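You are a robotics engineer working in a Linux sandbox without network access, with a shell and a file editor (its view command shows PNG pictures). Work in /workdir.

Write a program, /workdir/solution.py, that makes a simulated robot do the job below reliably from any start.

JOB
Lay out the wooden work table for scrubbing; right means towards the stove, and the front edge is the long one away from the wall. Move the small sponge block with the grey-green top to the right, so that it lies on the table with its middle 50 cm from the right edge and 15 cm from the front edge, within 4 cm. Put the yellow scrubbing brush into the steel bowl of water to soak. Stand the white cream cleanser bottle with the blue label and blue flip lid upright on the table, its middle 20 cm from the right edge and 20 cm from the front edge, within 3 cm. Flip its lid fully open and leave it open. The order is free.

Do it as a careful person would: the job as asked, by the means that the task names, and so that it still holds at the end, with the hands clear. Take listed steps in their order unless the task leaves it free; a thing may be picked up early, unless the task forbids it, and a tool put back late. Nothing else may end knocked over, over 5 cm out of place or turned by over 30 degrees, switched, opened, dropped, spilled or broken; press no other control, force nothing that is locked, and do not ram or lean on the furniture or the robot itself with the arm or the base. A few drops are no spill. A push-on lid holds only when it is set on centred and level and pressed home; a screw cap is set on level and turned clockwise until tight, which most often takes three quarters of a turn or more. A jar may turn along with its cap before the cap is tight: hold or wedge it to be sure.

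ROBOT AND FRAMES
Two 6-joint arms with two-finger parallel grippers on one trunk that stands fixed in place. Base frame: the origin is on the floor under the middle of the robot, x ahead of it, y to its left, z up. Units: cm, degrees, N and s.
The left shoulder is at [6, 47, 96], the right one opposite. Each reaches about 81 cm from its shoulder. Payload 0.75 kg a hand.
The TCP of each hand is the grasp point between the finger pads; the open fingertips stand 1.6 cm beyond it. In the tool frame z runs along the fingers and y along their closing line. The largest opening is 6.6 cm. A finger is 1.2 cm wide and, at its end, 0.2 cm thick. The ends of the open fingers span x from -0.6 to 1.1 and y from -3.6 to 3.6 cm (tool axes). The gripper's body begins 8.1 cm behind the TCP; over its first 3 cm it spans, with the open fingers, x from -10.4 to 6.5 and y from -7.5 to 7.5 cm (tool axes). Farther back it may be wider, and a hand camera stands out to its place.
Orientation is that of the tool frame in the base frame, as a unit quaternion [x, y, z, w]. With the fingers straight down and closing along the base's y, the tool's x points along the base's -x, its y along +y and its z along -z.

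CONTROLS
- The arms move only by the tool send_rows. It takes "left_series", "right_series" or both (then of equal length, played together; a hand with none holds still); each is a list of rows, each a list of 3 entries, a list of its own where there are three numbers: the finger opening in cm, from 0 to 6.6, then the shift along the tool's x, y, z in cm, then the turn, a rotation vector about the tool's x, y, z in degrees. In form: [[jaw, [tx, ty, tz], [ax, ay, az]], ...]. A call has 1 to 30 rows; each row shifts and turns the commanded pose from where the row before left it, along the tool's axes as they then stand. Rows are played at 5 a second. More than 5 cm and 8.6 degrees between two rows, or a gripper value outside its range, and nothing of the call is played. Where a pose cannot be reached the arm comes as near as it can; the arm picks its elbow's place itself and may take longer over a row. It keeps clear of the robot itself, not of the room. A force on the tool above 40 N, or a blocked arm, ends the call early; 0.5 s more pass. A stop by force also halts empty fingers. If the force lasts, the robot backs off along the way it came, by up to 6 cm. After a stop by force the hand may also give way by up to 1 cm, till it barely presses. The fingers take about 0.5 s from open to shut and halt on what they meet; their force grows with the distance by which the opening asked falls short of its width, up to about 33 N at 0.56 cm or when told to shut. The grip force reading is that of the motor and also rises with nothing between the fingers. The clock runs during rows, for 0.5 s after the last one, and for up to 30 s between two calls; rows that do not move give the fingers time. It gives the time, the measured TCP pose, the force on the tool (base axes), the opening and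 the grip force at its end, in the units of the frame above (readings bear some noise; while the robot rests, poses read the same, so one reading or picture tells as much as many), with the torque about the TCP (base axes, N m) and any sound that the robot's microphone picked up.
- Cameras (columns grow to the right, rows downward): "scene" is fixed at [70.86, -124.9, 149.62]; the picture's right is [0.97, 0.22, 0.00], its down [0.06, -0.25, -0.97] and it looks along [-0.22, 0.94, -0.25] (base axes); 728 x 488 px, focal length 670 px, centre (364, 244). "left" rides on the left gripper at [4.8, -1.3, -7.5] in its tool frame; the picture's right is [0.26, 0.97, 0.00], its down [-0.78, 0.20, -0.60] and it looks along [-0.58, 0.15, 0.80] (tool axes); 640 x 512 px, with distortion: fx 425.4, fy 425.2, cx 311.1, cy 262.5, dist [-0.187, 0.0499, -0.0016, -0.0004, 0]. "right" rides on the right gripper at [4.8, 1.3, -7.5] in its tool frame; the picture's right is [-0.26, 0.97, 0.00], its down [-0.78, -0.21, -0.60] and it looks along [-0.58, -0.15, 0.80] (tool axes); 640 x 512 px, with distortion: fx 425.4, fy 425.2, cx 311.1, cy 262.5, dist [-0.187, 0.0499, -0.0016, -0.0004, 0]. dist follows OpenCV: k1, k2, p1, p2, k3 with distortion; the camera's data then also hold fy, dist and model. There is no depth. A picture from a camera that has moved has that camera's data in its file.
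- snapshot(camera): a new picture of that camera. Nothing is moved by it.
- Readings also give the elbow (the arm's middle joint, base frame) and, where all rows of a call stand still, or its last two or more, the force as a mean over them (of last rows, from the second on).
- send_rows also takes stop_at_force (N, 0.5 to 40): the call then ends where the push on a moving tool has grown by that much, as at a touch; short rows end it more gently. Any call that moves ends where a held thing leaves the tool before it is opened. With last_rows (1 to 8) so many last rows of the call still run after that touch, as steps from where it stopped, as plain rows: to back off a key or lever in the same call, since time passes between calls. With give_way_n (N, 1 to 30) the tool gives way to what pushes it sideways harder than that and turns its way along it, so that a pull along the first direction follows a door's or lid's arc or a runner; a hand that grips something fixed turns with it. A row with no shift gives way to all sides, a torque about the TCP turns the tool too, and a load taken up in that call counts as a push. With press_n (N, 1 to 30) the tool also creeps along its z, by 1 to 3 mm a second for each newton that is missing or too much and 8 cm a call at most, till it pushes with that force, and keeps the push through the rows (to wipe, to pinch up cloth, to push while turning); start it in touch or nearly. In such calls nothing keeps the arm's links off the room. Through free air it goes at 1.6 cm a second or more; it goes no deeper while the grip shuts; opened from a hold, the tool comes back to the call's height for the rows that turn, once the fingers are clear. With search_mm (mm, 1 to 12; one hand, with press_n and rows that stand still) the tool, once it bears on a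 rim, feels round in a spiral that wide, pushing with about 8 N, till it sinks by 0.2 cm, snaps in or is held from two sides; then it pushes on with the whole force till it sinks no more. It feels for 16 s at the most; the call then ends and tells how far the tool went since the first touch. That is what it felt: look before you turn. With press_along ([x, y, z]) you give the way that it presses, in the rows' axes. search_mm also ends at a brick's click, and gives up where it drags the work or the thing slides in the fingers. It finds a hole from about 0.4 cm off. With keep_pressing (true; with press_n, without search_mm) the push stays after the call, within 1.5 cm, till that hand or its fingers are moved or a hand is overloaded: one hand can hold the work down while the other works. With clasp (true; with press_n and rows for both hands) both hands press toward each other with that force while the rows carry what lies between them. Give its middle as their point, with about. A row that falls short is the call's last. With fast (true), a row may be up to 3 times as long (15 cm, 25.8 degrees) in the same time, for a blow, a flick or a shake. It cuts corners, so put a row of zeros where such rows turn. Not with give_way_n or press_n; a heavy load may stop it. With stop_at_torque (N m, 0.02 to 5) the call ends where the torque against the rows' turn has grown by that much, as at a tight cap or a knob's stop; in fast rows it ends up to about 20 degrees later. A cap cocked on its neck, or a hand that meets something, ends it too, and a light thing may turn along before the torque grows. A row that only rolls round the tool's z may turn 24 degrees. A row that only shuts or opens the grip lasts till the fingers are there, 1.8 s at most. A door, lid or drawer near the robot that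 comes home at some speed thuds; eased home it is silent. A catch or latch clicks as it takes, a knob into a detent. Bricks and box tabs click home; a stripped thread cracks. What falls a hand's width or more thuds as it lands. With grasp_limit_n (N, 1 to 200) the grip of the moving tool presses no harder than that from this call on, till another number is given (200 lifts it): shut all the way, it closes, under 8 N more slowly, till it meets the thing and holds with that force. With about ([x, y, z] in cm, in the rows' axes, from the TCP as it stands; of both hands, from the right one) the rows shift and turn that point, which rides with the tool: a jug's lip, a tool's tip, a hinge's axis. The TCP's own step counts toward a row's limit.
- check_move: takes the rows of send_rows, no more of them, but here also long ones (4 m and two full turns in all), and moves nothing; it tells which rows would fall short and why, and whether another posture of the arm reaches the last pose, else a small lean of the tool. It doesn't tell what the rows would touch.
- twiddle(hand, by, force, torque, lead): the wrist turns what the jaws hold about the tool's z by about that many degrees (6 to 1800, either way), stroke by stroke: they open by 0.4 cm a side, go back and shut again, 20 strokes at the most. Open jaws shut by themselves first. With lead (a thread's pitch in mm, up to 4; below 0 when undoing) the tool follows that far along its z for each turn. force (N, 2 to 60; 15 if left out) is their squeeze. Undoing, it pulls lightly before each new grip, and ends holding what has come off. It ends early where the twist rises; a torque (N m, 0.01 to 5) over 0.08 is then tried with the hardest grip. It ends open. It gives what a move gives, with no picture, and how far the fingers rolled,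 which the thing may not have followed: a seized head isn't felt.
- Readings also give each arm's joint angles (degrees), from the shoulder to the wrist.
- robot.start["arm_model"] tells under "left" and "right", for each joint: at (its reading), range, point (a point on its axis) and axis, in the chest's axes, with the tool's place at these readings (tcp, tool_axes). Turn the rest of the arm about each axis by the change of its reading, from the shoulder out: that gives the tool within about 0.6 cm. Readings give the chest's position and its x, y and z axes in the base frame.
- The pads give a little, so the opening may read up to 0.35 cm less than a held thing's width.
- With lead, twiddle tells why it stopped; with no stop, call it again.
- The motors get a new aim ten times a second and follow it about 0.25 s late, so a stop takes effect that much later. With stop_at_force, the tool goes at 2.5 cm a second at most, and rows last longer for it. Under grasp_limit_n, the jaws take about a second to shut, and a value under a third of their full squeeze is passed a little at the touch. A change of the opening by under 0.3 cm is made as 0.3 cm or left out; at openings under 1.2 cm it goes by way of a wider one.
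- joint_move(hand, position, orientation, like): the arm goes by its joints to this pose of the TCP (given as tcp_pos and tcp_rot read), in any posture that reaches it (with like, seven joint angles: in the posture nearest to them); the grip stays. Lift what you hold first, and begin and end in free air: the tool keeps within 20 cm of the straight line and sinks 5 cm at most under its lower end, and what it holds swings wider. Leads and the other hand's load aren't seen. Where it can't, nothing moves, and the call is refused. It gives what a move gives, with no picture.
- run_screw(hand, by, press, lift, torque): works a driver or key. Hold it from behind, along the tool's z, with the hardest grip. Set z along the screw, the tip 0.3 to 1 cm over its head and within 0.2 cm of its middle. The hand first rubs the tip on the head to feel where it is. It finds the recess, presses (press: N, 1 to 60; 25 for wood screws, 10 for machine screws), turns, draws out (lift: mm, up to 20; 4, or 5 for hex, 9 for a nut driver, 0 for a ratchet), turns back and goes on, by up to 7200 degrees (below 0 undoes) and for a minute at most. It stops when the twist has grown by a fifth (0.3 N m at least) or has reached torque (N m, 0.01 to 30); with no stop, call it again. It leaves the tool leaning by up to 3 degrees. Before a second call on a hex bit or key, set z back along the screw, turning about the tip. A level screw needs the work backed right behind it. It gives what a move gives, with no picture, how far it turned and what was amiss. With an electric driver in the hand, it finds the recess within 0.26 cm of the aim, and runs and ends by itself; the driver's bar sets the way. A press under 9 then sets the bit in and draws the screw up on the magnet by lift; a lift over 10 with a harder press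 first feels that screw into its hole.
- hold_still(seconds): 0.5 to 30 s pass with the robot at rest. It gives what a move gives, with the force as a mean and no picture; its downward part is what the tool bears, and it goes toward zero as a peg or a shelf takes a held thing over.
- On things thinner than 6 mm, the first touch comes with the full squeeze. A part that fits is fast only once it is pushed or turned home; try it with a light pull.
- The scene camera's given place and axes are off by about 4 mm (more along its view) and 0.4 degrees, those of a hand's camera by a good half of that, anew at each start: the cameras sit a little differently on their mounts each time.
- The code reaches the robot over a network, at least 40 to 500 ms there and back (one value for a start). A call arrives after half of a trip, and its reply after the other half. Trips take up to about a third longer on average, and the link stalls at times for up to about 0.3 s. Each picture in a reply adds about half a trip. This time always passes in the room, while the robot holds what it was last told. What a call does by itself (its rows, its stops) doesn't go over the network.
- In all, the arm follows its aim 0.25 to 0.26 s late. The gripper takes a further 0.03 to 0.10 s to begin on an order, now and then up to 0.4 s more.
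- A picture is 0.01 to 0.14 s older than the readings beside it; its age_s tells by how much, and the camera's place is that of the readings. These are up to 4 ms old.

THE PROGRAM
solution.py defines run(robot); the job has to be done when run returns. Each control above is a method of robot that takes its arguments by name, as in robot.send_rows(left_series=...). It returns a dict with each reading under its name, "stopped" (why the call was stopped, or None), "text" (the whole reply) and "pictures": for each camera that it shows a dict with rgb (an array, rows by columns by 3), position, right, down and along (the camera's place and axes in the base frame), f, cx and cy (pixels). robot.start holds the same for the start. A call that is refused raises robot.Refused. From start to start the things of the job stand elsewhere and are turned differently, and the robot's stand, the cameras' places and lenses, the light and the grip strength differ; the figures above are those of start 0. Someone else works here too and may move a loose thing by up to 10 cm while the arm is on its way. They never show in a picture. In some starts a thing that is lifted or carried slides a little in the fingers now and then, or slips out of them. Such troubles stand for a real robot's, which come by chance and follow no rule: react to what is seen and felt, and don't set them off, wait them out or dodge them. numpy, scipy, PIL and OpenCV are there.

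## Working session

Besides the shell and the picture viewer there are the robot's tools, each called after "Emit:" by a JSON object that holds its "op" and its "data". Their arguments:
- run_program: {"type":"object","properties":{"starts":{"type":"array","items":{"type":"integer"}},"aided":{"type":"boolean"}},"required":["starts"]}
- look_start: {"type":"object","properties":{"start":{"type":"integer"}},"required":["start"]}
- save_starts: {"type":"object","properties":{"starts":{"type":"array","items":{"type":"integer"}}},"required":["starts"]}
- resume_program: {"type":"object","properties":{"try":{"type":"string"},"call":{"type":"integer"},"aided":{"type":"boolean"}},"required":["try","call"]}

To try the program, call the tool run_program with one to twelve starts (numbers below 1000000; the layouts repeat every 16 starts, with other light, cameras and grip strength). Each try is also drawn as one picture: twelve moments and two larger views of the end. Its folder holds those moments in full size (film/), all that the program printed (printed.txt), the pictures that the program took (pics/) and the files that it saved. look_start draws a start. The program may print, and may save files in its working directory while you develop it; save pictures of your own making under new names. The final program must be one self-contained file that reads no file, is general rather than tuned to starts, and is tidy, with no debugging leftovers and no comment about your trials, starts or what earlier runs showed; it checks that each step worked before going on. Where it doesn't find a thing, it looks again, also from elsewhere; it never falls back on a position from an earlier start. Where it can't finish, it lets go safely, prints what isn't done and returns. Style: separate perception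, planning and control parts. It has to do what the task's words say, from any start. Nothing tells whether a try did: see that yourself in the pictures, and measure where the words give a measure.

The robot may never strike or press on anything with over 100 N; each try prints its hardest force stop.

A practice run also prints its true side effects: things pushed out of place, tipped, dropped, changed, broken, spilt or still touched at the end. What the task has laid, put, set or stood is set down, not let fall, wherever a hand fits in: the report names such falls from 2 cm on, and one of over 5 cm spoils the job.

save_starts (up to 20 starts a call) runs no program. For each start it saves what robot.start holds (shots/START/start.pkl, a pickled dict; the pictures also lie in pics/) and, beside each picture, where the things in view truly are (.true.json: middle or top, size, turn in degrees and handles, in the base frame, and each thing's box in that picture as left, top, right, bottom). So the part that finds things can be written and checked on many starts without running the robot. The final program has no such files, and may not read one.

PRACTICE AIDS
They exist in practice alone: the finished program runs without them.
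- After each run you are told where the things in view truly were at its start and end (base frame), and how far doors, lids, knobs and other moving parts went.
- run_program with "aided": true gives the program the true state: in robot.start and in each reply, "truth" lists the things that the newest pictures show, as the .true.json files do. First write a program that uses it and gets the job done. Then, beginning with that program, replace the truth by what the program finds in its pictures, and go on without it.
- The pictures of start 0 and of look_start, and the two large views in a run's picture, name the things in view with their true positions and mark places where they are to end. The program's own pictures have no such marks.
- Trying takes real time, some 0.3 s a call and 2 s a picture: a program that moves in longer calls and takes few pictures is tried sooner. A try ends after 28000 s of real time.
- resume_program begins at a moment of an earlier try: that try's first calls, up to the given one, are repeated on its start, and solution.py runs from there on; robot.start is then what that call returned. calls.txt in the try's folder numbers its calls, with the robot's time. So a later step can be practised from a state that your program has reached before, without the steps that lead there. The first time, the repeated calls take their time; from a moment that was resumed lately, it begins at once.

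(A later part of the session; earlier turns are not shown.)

View /workdir/runs/055_start1024/film.png

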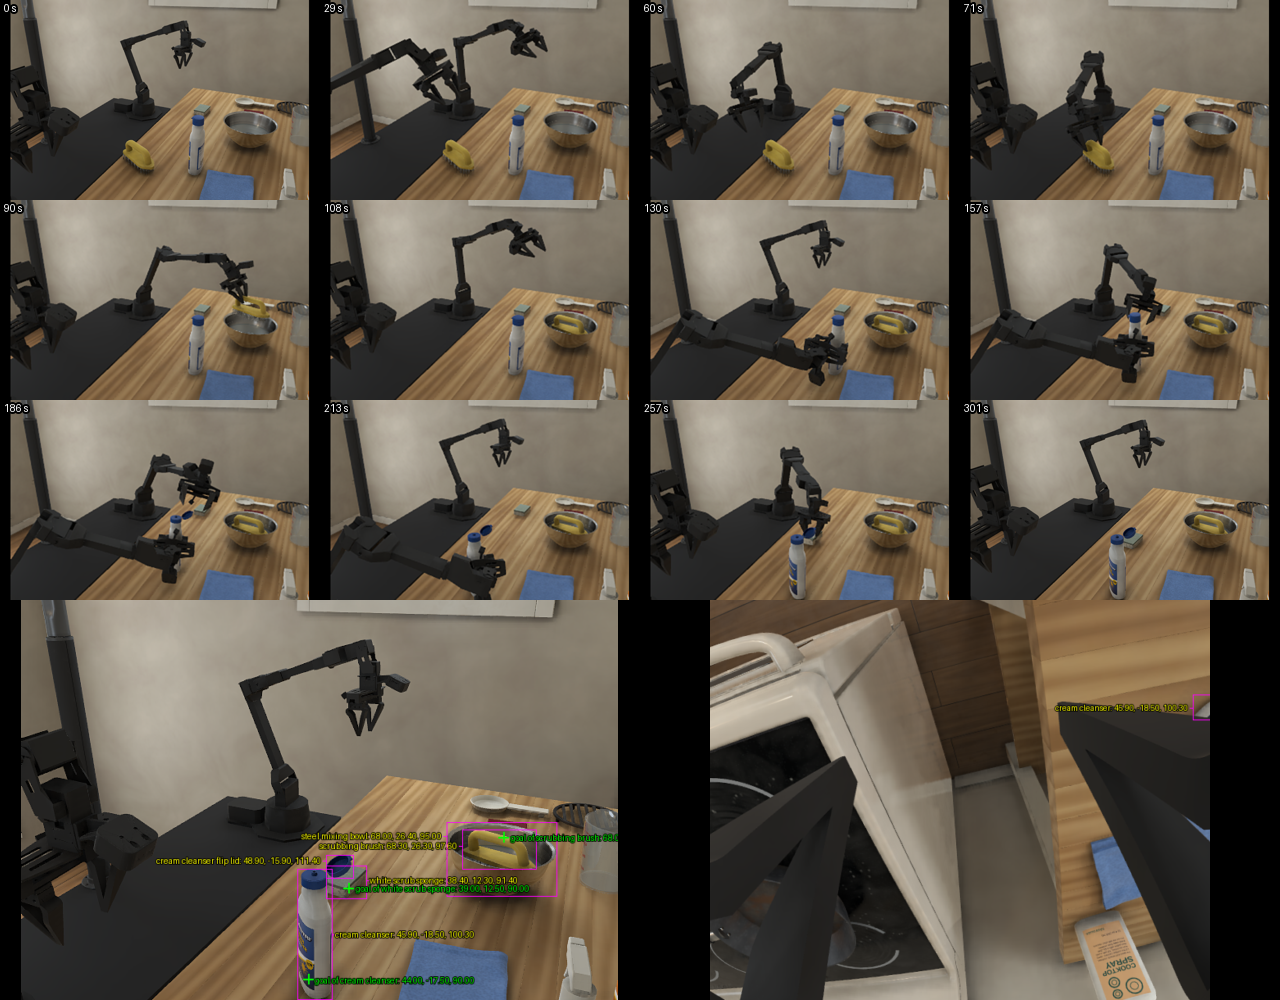

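View /workdir/runs/055_start1026/film.png

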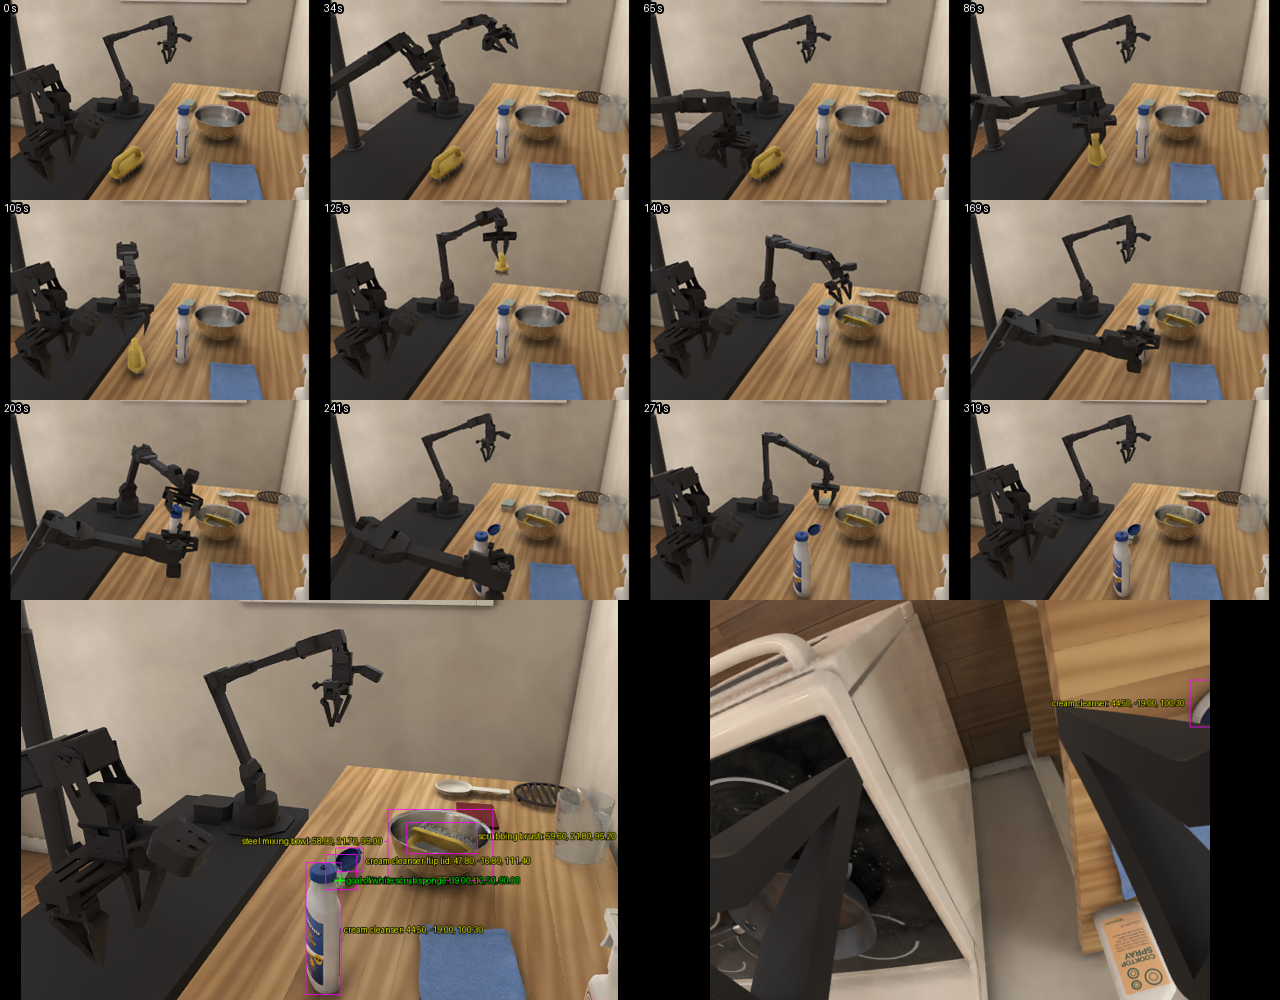

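Emit:
{"op": "run_program", "data": {"starts": [1036,1037,1038,1039,1040,1041,1042,1043,1044,1045,1046,1047], "aided": false}}

```text
start 1036: the program ran to its end; ended at 410 s after 175 calls; force stops 0; side effects: none; picture: runs/056_start1036/film.png
truly, at the start (base frame, cm): white scrub sponge middle [46.0, 43.5, 91.4]; scrubbing brush middle [53.7, -16.3, 94.2], turned 179.0 degrees; steel mixing bowl middle [61.3, 15.6, 95.0], turned 107.0 degrees; cream cleanser middle [55.8, -5.3, 100.3], turned -90.0 degrees; cream cleanser flip lid middle [55.8, -5.3, 111.0], turned to -0.0 degrees (shut 0.0, open 150.0)
truly, at the end (base frame, cm): white scrub sponge middle [44.9, 7.5, 91.4]; scrubbing brush middle [61.0, 15.2, 97.6], turned -33.0 degrees; steel mixing bowl middle [61.4, 15.5, 95.0], turned 108.0 degrees; cream cleanser middle [47.4, -21.7, 100.3], turned -55.0 degrees; cream cleanser flip lid middle [50.7, -19.4, 111.4], turned to 150.0 degrees (shut 0.0, open 150.0)
truly, parts that move: cream cleanser flip lid turns from 0 (shut) to 150 (open) degrees: -0 at the start, -0 to 150 on the way, 150 at the end; cooktop spray trigger turns from 0 (shut) to 24 (open) degrees: -0 at the start, -0 to -0 on the way, -0 at the end; right table drawer slides from 0 (shut) to 360 (open) mm: 0 at the start, 0 to 0 on the way, 0 at the end
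brush: the brush has moved
The table is laid out.

start 1037: the program ran to its end; ended at 318 s after 158 calls; force stops 0; side effects: none; picture: runs/056_start1037/film.png
truly, at the start (base frame, cm): white scrub sponge middle [41.0, 48.5, 91.4]; scrubbing brush middle [38.7, -14.8, 94.2], turned 36.0 degrees; steel mixing bowl middle [64.8, 23.1, 95.0], turned 128.0 degrees; cream cleanser middle [53.6, -0.1, 100.3], turned -90.0 degrees; cream cleanser flip lid middle [53.6, -0.1, 111.0], turned to -0.0 degrees (shut 0.0, open 150.0)
truly, at the end (base frame, cm): white scrub sponge middle [39.1, 12.8, 91.4]; scrubbing brush middle [65.0, 23.0, 97.6], turned -24.0 degrees; steel mixing bowl middle [64.8, 23.1, 95.0], turned 128.0 degrees; cream cleanser middle [43.3, -18.5, 100.3], turned -42.0 degrees; cream cleanser flip lid middle [46.0, -15.5, 111.4], turned to 150.0 degrees (shut 0.0, open 150.0)
truly, parts that move: cream cleanser flip lid turns from 0 (shut) to 150 (open) degrees: -0 at the start, -0 to 150 on the way, 150 at the end; cooktop spray trigger turns from 0 (shut) to 24 (open) degrees: -0 at the start, -0 to -0 on the way, -0 at the end; right table drawer slides from 0 (shut) to 360 (open) mm: 0 at the start, 0 to 0 on the way, 0 at the end; kitchen cleaner spray bottle trigger turns from 0 (shut) to 20 (open) degrees: -0 at the start, -0 to -0 on the way, -0 at the end
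The table is laid out.

start 1038: the program ran to its end; ended at 277 s after 141 calls; force stops 0; side effects: none; picture: runs/056_start1038/film.png
truly, at the start (base frame, cm): white scrub sponge middle [41.0, 48.5, 91.4]; work table top [61.0, 23.5, 90.0], turned -90.0 degrees; scrubbing brush middle [35.5, -2.7, 94.2], turned -27.0 degrees; steel mixing bowl middle [53.2, 21.6, 95.0], turned 149.0 degrees; cream cleanser middle [53.9, -0.9, 100.3], turned -90.0 degrees; cream cleanser flip lid middle [53.9, -0.9, 111.0], turned to -0.0 degrees (shut 0.0, open 150.0)
truly, at the end (base frame, cm): white scrub sponge middle [39.0, 12.1, 91.4]; work table top [61.0, 23.5, 90.0], turned -90.0 degrees; scrubbing brush middle [53.2, 21.7, 97.7], turned -22.0 degrees; steel mixing bowl middle [53.2, 21.6, 95.0], turned 149.0 degrees; cream cleanser middle [43.0, -17.6, 100.3], turned -45.0 degrees; cream cleanser flip lid middle [45.8, -14.8, 111.4], turned to 150.0 degrees (shut 0.0, open 150.0)
truly, parts that move: cream cleanser flip lid turns from 0 (shut) to 150 (open) degrees: -0 at the start, -0 to 150 on the way, 150 at the end; right table drawer slides from 0 (shut) to 360 (open) mm: 0 at the start, 0 to 0 on the way, 0 at the end
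The table is laid out.

start 1039: the program ran to its end; ended at 334 s after 154 calls; force stops 0; side effects: none; picture: runs/056_start1039/film.png
truly, at the start (base frame, cm): white scrub sponge middle [41.0, 43.5, 91.4]; work table top [61.0, 18.5, 90.0], turned -90.0 degrees; scrubbing brush middle [49.6, -19.5, 94.2], turned 59.0 degrees; steel mixing bowl middle [66.0, 21.0, 95.0], turned 77.0 degrees; cream cleanser middle [51.7, -3.2, 100.3], turned -90.0 degrees; cream cleanser flip lid middle [51.7, -3.2, 111.0], turned to -0.0 degrees (shut 0.0, open 150.0); scouring pad middle [67.0, 48.5, 90.5]
truly, at the end (base frame, cm): white scrub sponge middle [38.8, 6.9, 91.4]; work table top [61.0, 18.5, 90.0], turned -90.0 degrees; scrubbing brush middle [65.9, 20.9, 97.6], turned -21.0 degrees; steel mixing bowl middle [66.0, 21.0, 95.0], turned 77.0 degrees; cream cleanser middle [43.5, -23.4, 100.3], turned -45.0 degrees; cream cleanser flip lid middle [46.3, -20.6, 111.4], turned to 150.0 degrees (shut 0.0, open 150.0)
truly, parts that move: cream cleanser flip lid turns from 0 (shut) to 150 (open) degrees: -0 at the start, -0 to 150 on the way, 150 at the end; cooktop spray trigger turns from 0 (shut) to 24 (open) degrees: -0 at the start, -0 to -0 on the way, -0 at the end; right table drawer slides from 0 (shut) to 360 (open) mm: 0 at the start, 0 to 0 on the way, 0 at the end; kitchen cleaner spray bottle trigger turns from 0 (shut) to 20 (open) degrees: -0 at the start, -0 to -0 on the way, -0 at the end
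The table is laid out.

start 1040: the program ran to its end; ended at 323 s after 168 calls; force stops 0; side effects: none; picture: runs/056_start1040/film.png
truly, at the start (base frame, cm): white scrub sponge middle [41.0, 48.5, 91.4]; work table top [61.0, 23.5, 90.0], turned -90.0 degrees; scrubbing brush middle [33.3, -7.9, 94.2], turned -24.0 degrees; steel mixing bowl middle [68.0, 26.4, 95.0], turned 91.0 degrees; cream cleanser middle [53.6, -1.7, 100.3], turned -90.0 degrees; cream cleanser flip lid middle [53.6, -1.7, 111.0], turned to -0.0 degrees (shut 0.0, open 150.0)
truly, at the end (base frame, cm): white scrub sponge middle [39.3, 12.1, 91.4]; work table top [61.0, 23.5, 90.0], turned -90.0 degrees; scrubbing brush middle [68.0, 26.5, 97.6], turned -11.0 degrees; steel mixing bowl middle [68.0, 26.4, 95.0], turned 91.0 degrees; cream cleanser middle [43.5, -16.5, 100.3], turned -55.0 degrees; cream cleanser flip lid middle [46.7, -14.2, 111.4], turned to 150.0 degrees (shut 0.0, open 150.0)
truly, parts that move: cream cleanser flip lid turns from 0 (shut) to 150 (open) degrees: -0 at the start, -0 to 150 on the way, 150 at the end; cooktop spray trigger turns from 0 (shut) to 24 (open) degrees: -0 at the start, -0 to -0 on the way, -0 at the end; right table drawer slides from 0 (shut) to 360 (open) mm: 0 at the start, 0 to 0 on the way, 0 at the end; kitchen cleaner spray bottle trigger turns from 0 (shut) to 20 (open) degrees: -0 at the start, -0 to -0 on the way, -0 at the end
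The table is laid out.

start 1041: the program ran to its end; ended at 364 s after 181 calls; force stops 0; side effects: none; picture: runs/056_start1041/film.png
truly, at the start (base frame, cm): white scrub sponge middle [41.0, 48.5, 91.4]; work table top [61.0, 23.5, 90.0], turned -90.0 degrees; scrubbing brush middle [32.4, -22.7, 94.2], turned 17.0 degrees; steel mixing bowl middle [59.8, 29.4, 95.0], turned 11.0 degrees; cream cleanser middle [50.1, 0.7, 100.3], turned -90.0 degrees; cream cleanser flip lid middle [50.1, 0.7, 111.0], turned to -0.0 degrees (shut 0.0, open 150.0); left table drawer middle [48.2, 50.5, 76.7], slid to 0.0 (shut 0.0, open 36.0)
truly, at the end (base frame, cm): white scrub sponge middle [37.6, 12.0, 91.4]; work table top [61.0, 23.5, 90.0], turned -90.0 degrees; scrubbing brush middle [59.1, 29.2, 95.2], turned 153.0 degrees; steel mixing bowl middle [59.8, 29.3, 95.0], turned 12.0 degrees; cream cleanser middle [44.8, -16.8, 100.3], turned -37.0 degrees; left table drawer middle [48.2, 50.5, 76.7], slid to 0.0 (shut 0.0, open 36.0)
truly, parts that move: cream cleanser flip lid turns from 0 (shut) to 150 (open) degrees: -0 at the start, -0 to 150 on the way, 150 at the end; left table drawer slides from 0 (shut) to 360 (open) mm: 0 at the start, 0 to 0 on the way, 0 at the end; cooktop spray trigger turns from 0 (shut) to 24 (open) degrees: -0 at the start, -0 to -0 on the way, -0 at the end; right table drawer slides from 0 (shut) to 360 (open) mm: 0 at the start, 0 to 0 on the way, 0 at the end
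The table is laid out.

start 1042: the program ran to its end; ended at 340 s after 154 calls; force stops 0; side effects: none; picture: runs/056_start1042/film.png
truly, at the start (base frame, cm): white scrub sponge middle [41.0, 48.5, 91.4]; scrubbing brush middle [30.7, -13.0, 94.2], turned 72.0 degrees; steel mixing bowl middle [58.9, 21.7, 95.0], turned -155.0 degrees; cream cleanser middle [47.3, 0.1, 100.3], turned -90.0 degrees; cream cleanser flip lid middle [47.3, 0.1, 111.0], turned to -0.0 degrees (shut 0.0, open 150.0)
truly, at the end (base frame, cm): white scrub sponge middle [39.1, 12.3, 91.4]; scrubbing brush middle [59.0, 21.6, 97.7], turned -25.0 degrees; steel mixing bowl middle [58.9, 21.7, 95.0], turned -155.0 degrees; cream cleanser middle [43.7, -18.2, 100.3], turned -60.0 degrees; cream cleanser flip lid middle [47.1, -16.2, 111.4], turned to 150.0 degrees (shut 0.0, open 150.0)
truly, parts that move: cream cleanser flip lid turns from 0 (shut) to 150 (open) degrees: -0 at the start, -0 to 150 on the way, 150 at the end; right table drawer slides from 0 (shut) to 360 (open) mm: 0 at the start, 0 to 0 on the way, 0 at the end; left table drawer slides from 0 (shut) to 360 (open) mm: 0 at the start, 0 to 0 on the way, 0 at the end; cooktop spray trigger turns from 0 (shut) to 24 (open) degrees: -0 at the start, -0 to -0 on the way, -0 at the end
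The table is laid out.

start 1043: the program ran to its end; ended at 300 s after 156 calls; force stops 0; side effects: none; picture: runs/056_start1043/film.png
truly, at the start (base frame, cm): white scrub sponge middle [46.0, 43.5, 91.4]; work table top [66.0, 18.5, 90.0], turned -90.0 degrees; scrubbing brush middle [49.1, -20.4, 94.2], turned -113.0 degrees; steel mixing bowl middle [69.8, 19.8, 95.0], turned 66.0 degrees; cream cleanser middle [51.4, -5.6, 100.3], turned -90.0 degrees; cream cleanser flip lid middle [51.4, -5.6, 111.0], turned to -0.0 degrees (shut 0.0, open 150.0)
truly, at the end (base frame, cm): white scrub sponge middle [44.2, 6.9, 91.4]; work table top [66.0, 18.5, 90.0], turned -90.0 degrees; scrubbing brush middle [70.2, 19.8, 97.6], turned -11.0 degrees; steel mixing bowl middle [70.0, 19.7, 95.0], turned 67.0 degrees; cream cleanser middle [49.9, -24.4, 100.3], turned -68.0 degrees; cream cleanser flip lid middle [53.5, -22.9, 111.4], turned to 150.0 degrees (shut 0.0, open 150.0)
truly, parts that move: cream cleanser flip lid turns from 0 (shut) to 150 (open) degrees: -0 at the start, -0 to 150 on the way, 150 at the end; cooktop spray trigger turns from 0 (shut) to 24 (open) degrees: -0 at the start, -0 to -0 on the way, -0 at the end; kitchen cleaner spray bottle trigger turns from 0 (shut) to 20 (open) degrees: -0 at the start, -0 to -0 on the way, -0 at the end
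The table is laid out.

start 1044: the program ran to its end; ended at 312 s after 157 calls; force stops 0; side effects: none; picture: runs/056_start1044/film.png
truly, at the start (base frame, cm): white scrub sponge middle [46.0, 43.5, 91.4]; work table top [66.0, 18.5, 90.0], turned -90.0 degrees; scrubbing brush middle [39.9, -13.5, 94.2], turned 41.0 degrees; steel mixing bowl middle [66.5, 24.4, 95.0], turned 63.0 degrees; cream cleanser middle [51.9, -6.7, 100.3], turned -90.0 degrees; cream cleanser flip lid middle [51.9, -6.7, 111.0], turned to -0.0 degrees (shut 0.0, open 150.0)
truly, at the end (base frame, cm): white scrub sponge middle [44.2, 7.4, 91.4]; work table top [66.0, 18.5, 90.0], turned -90.0 degrees; scrubbing brush middle [66.6, 24.4, 97.7], turned -24.0 degrees; steel mixing bowl middle [66.5, 24.4, 95.0], turned 63.0 degrees; cream cleanser middle [49.3, -24.1, 100.3], turned -67.0 degrees; cream cleanser flip lid middle [53.0, -22.6, 111.4], turned to 150.0 degrees (shut 0.0, open 150.0)
truly, parts that move: cream cleanser flip lid turns from 0 (shut) to 150 (open) degrees: -0 at the start, -0 to 150 on the way, 150 at the end; right table drawer slides from 0 (shut) to 360 (open) mm: 0 at the start, 0 to 0 on the way, 0 at the end; cooktop spray trigger turns from 0 (shut) to 24 (open) degrees: -0 at the start, -0 to -0 on the way, -0 at the end
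The table is laid out.

start 1045: the program ran to its end; ended at 319 s after 153 calls; force stops 0; side effects: none; picture: runs/056_start1045/film.png
truly, at the start (base frame, cm): white scrub sponge middle [41.0, 48.5, 91.4]; work table top [61.0, 23.5, 90.0], turned -90.0 degrees; scrubbing brush middle [47.1, -23.8, 94.2], turned 141.0 degrees; steel mixing bowl middle [53.1, 23.5, 95.0], turned 43.0 degrees; cream cleanser middle [49.7, -1.6, 100.3], turned -90.0 degrees; cream cleanser flip lid middle [49.7, -1.6, 111.0], turned to -0.0 degrees (shut 0.0, open 150.0)
truly, at the end (base frame, cm): white scrub sponge middle [39.2, 12.4, 91.4]; work table top [61.0, 23.5, 90.0], turned -90.0 degrees; scrubbing brush middle [53.1, 23.7, 97.6], turned 0.0 degrees; steel mixing bowl middle [53.1, 23.5, 95.0], turned 43.0 degrees; cream cleanser middle [43.1, -17.5, 100.3], turned -50.0 degrees; cream cleanser flip lid middle [46.2, -14.9, 111.4], turned to 150.0 degrees (shut 0.0, open 150.0)
truly, parts that move: cream cleanser flip lid turns from 0 (shut) to 150 (open) degrees: -0 at the start, -0 to 150 on the way, 150 at the end; cooktop spray trigger turns from 0 (shut) to 24 (open) degrees: -0 at the start, -0 to -0 on the way, -0 at the end; kitchen cleaner spray bottle trigger turns from 0 (shut) to 20 (open) degrees: -0 at the start, -0 to -0 on the way, -0 at the end
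The table is laid out.

start 1046: the program ran to its end; ended at 265 s after 134 calls; force stops 0; side effects: none; picture: runs/056_start1046/film.png
truly, at the start (base frame, cm): white scrub sponge middle [46.0, 48.5, 91.4]; scrubbing brush middle [33.4, -10.9, 94.2], turned -79.0 degrees; steel mixing bowl middle [70.0, 20.9, 95.0], turned -65.0 degrees; cream cleanser middle [51.8, 2.0, 100.3], turned -90.0 degrees; cream cleanser flip lid middle [51.8, 2.0, 111.0], turned to -0.0 degrees (shut 0.0, open 150.0)
truly, at the end (base frame, cm): white scrub sponge middle [43.5, 11.9, 91.4]; scrubbing brush middle [70.0, 20.7, 97.6], turned -20.0 degrees; steel mixing bowl middle [70.2, 20.8, 95.0], turned -65.0 degrees; cream cleanser middle [48.0, -17.5, 100.3], turned -57.0 degrees; cream cleanser flip lid middle [51.3, -15.3, 111.4], turned to 150.0 degrees (shut 0.0, open 150.0)
truly, parts that move: cream cleanser flip lid turns from 0 (shut) to 150 (open) degrees: -0 at the start, -0 to 150 on the way, 150 at the end; right table drawer slides from 0 (shut) to 360 (open) mm: 0 at the start, 0 to 0 on the way, 0 at the end; kitchen cleaner spray bottle trigger turns from 0 (shut) to 20 (open) degrees: -0 at the start, -0 to -0 on the way, -0 at the end; cooktop spray trigger turns from 0 (shut) to 24 (open) degrees: -0 at the start, -0 to -0 on the way, -0 at the end
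The table is laid out.

start 1047: the program ran to its end; ended at 476 s after 212 calls; force stops 0; side effects: none; picture: runs/056_start1047/film.png
truly, at the start (base frame, cm): white scrub sponge middle [41.0, 48.5, 91.4]; scrubbing brush middle [38.7, -21.9, 94.2], turned -155.0 degrees; steel mixing bowl middle [57.4, 30.5, 95.0], turned -78.0 degrees; cream cleanser middle [51.5, -0.9, 100.3], turned -90.0 degrees; cream cleanser flip lid middle [51.5, -0.9, 111.0], turned to -0.0 degrees (shut 0.0, open 150.0)
truly, at the end (base frame, cm): white scrub sponge middle [39.9, 11.3, 91.4]; scrubbing brush middle [57.6, 30.9, 95.2], turned 17.0 degrees; steel mixing bowl middle [57.4, 30.5, 95.0], turned -78.0 degrees; cream cleanser middle [44.3, -16.4, 100.3], turned -50.0 degrees; cream cleanser flip lid middle [47.4, -13.9, 111.4], turned to 150.0 degrees (shut 0.0, open 150.0)
truly, parts that move: cream cleanser flip lid turns from 0 (shut) to 150 (open) degrees: -0 at the start, -0 to 150 on the way, 150 at the end; cooktop spray trigger turns from 0 (shut) to 24 (open) degrees: -0 at the start, -0 to -0 on the way, -0 at the end; right table drawer slides from 0 (shut) to 360 (open) mm: 0 at the start, 0 to 0 on the way, 0 at the end
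bottle: the bottle is not where it was
The table is laid out.
```

```bash
cd /workdir; python - <<'EOF'
import numpy as np
rows={1036:((46,43.5),(44.9,7.5),(47.4,-21.7)),1037:((41,48.5),(39.1,12.8),(43.3,-18.5)),1038:((41,48.5),(39.0,12.1),(43.0,-17.6)),
1039:((41,43.5),(38.8,6.9),(43.5,-23.4)),1040:((41,48.5),(39.3,12.1),(43.5,-16.5)),1041:((41,48.5),(37.6,12.0),(44.8,-16.8)),
1042:((41,48.5),(39.1,12.3),(43.7,-18.2)),1043:((46,43.5),(44.2,6.9),(49.9,-24.4)),1044:((46,43.5),(44.2,7.4),(49.3,-24.1)),
1045:((41,48.5),(39.2,12.4),(43.1,-17.5)),1046:((46,48.5),(43.5,11.9),(48.0,-17.5)),1047:((41,48.5),(39.9,11.3),(44.3,-16.4))}
for k,(s0,s,b) in rows.items():
    s0=np.array(s0); print(k, np.linalg.norm(s-(s0+[-2,-36])).round(1), np.linalg.norm(b-(s0+[3,-66])).round(1))
import glob,cv2
ims=[]
for r in ('055_start1026','056_start1041','056_start1047','056_start1042'):
    fs=sorted(glob.glob(f'runs/{r}/pics/*left.png')); print(r,[f.split('/')[-1] for f in fs][-4:])
    ims.append(cv2.imread(fs[-2]))
    cv2.putText(ims[-1],r,(5,25),0,0.7,(0,255,0),2)
cv2.imwrite('pics/a.png',np.vstack([np.hstack(ims[:2]),np.hstack(ims[2:])]))
EOF
```

```text
1036 0.9 1.8
1037 0.3 1.2
1038 0.4 1.0
1039 0.6 1.0
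1040 0.5 1.1
1041 1.5 1.1
1042 0.2 0.8
1043 0.6 2.1
1044 0.2 1.6
1045 0.2 0.9
1046 0.8 1.0
1047 1.5 1.1
055_start1026 ['149_left.png', '170_left.png', '172_left.png', '177_left.png']
056_start1041 ['182_left.png', '203_left.png', '206_left.png', '210_left.png']
056_start1047 ['215_left.png', '239_left.png', '241_left.png', '246_left.png']
056_start1042 ['153_left.png', '176_left.png', '179_left.png', '183_left.png']
```

View /workdir/pics/a.png

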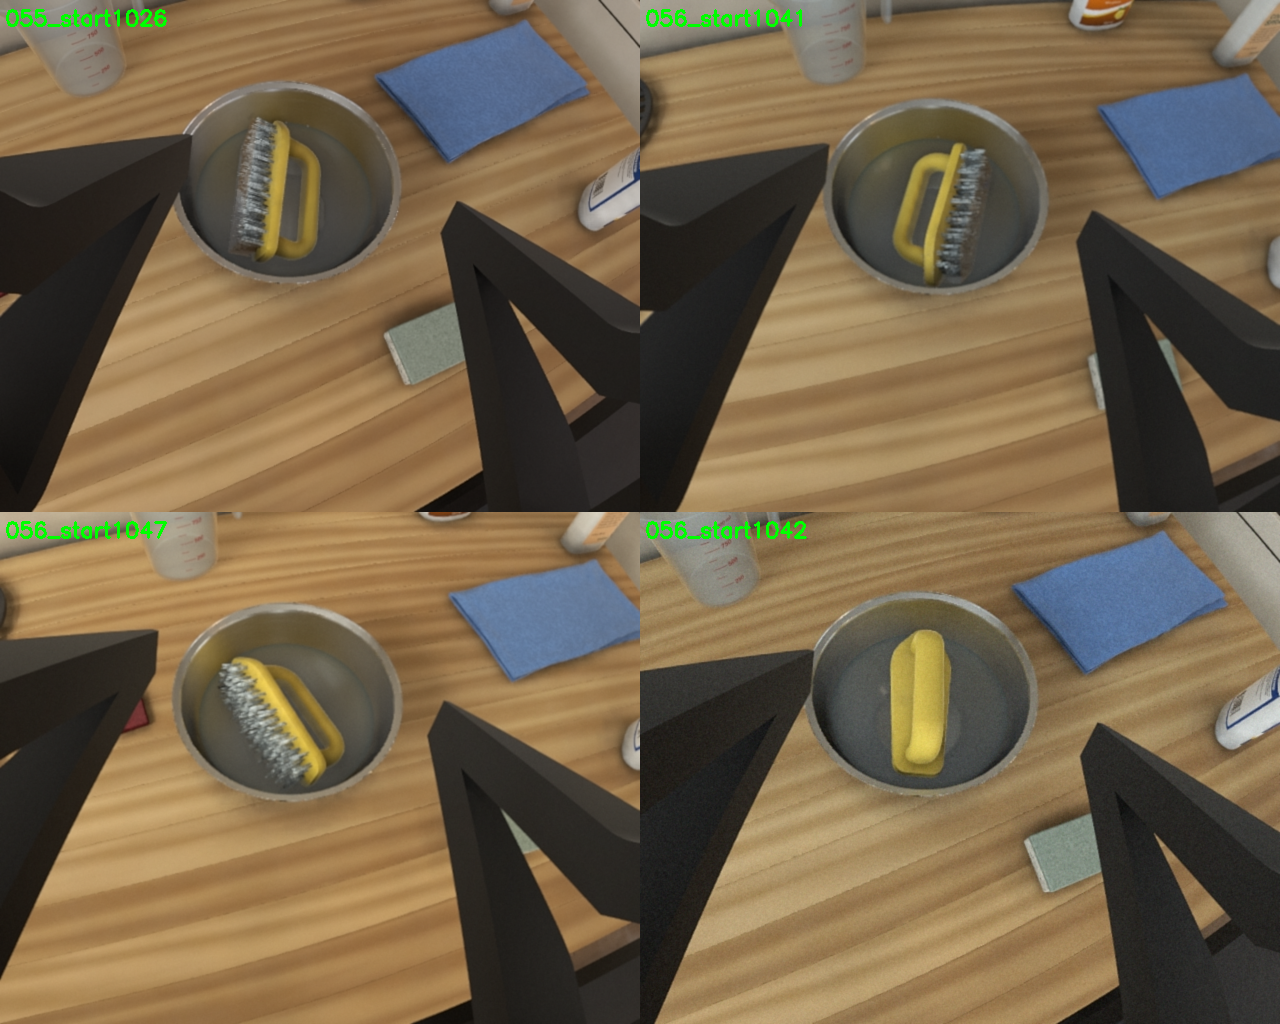

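```bash
cd /workdir; cmp solution.py runs/056_start1047/solution.py && cmp solution.py runs/055_start1024/solution.py && echo identical; grep -n "print(" solution.py; grep -n -i "truth\|debug\|practice\|trial\|pickle\|imwrite\|start [0-9]" solution.py; grep -n "^import\|^from" solution.py
```

```text
identical
1442:                print(f"{thing.kind.name}: {trouble}")
1460:    print("Not done: " + "; ".join(undone) if undone else "The table is laid out.")
6:import itertools
7:from contextlib import suppress
8:from dataclasses import dataclass
9:from functools import partial
11:import cv2
12:import numpy as np
13:from scipy.optimize import least_squares
14:from scipy.spatial import ConvexHull, cKDTree
15:from scipy.spatial.transform import Rotation
```

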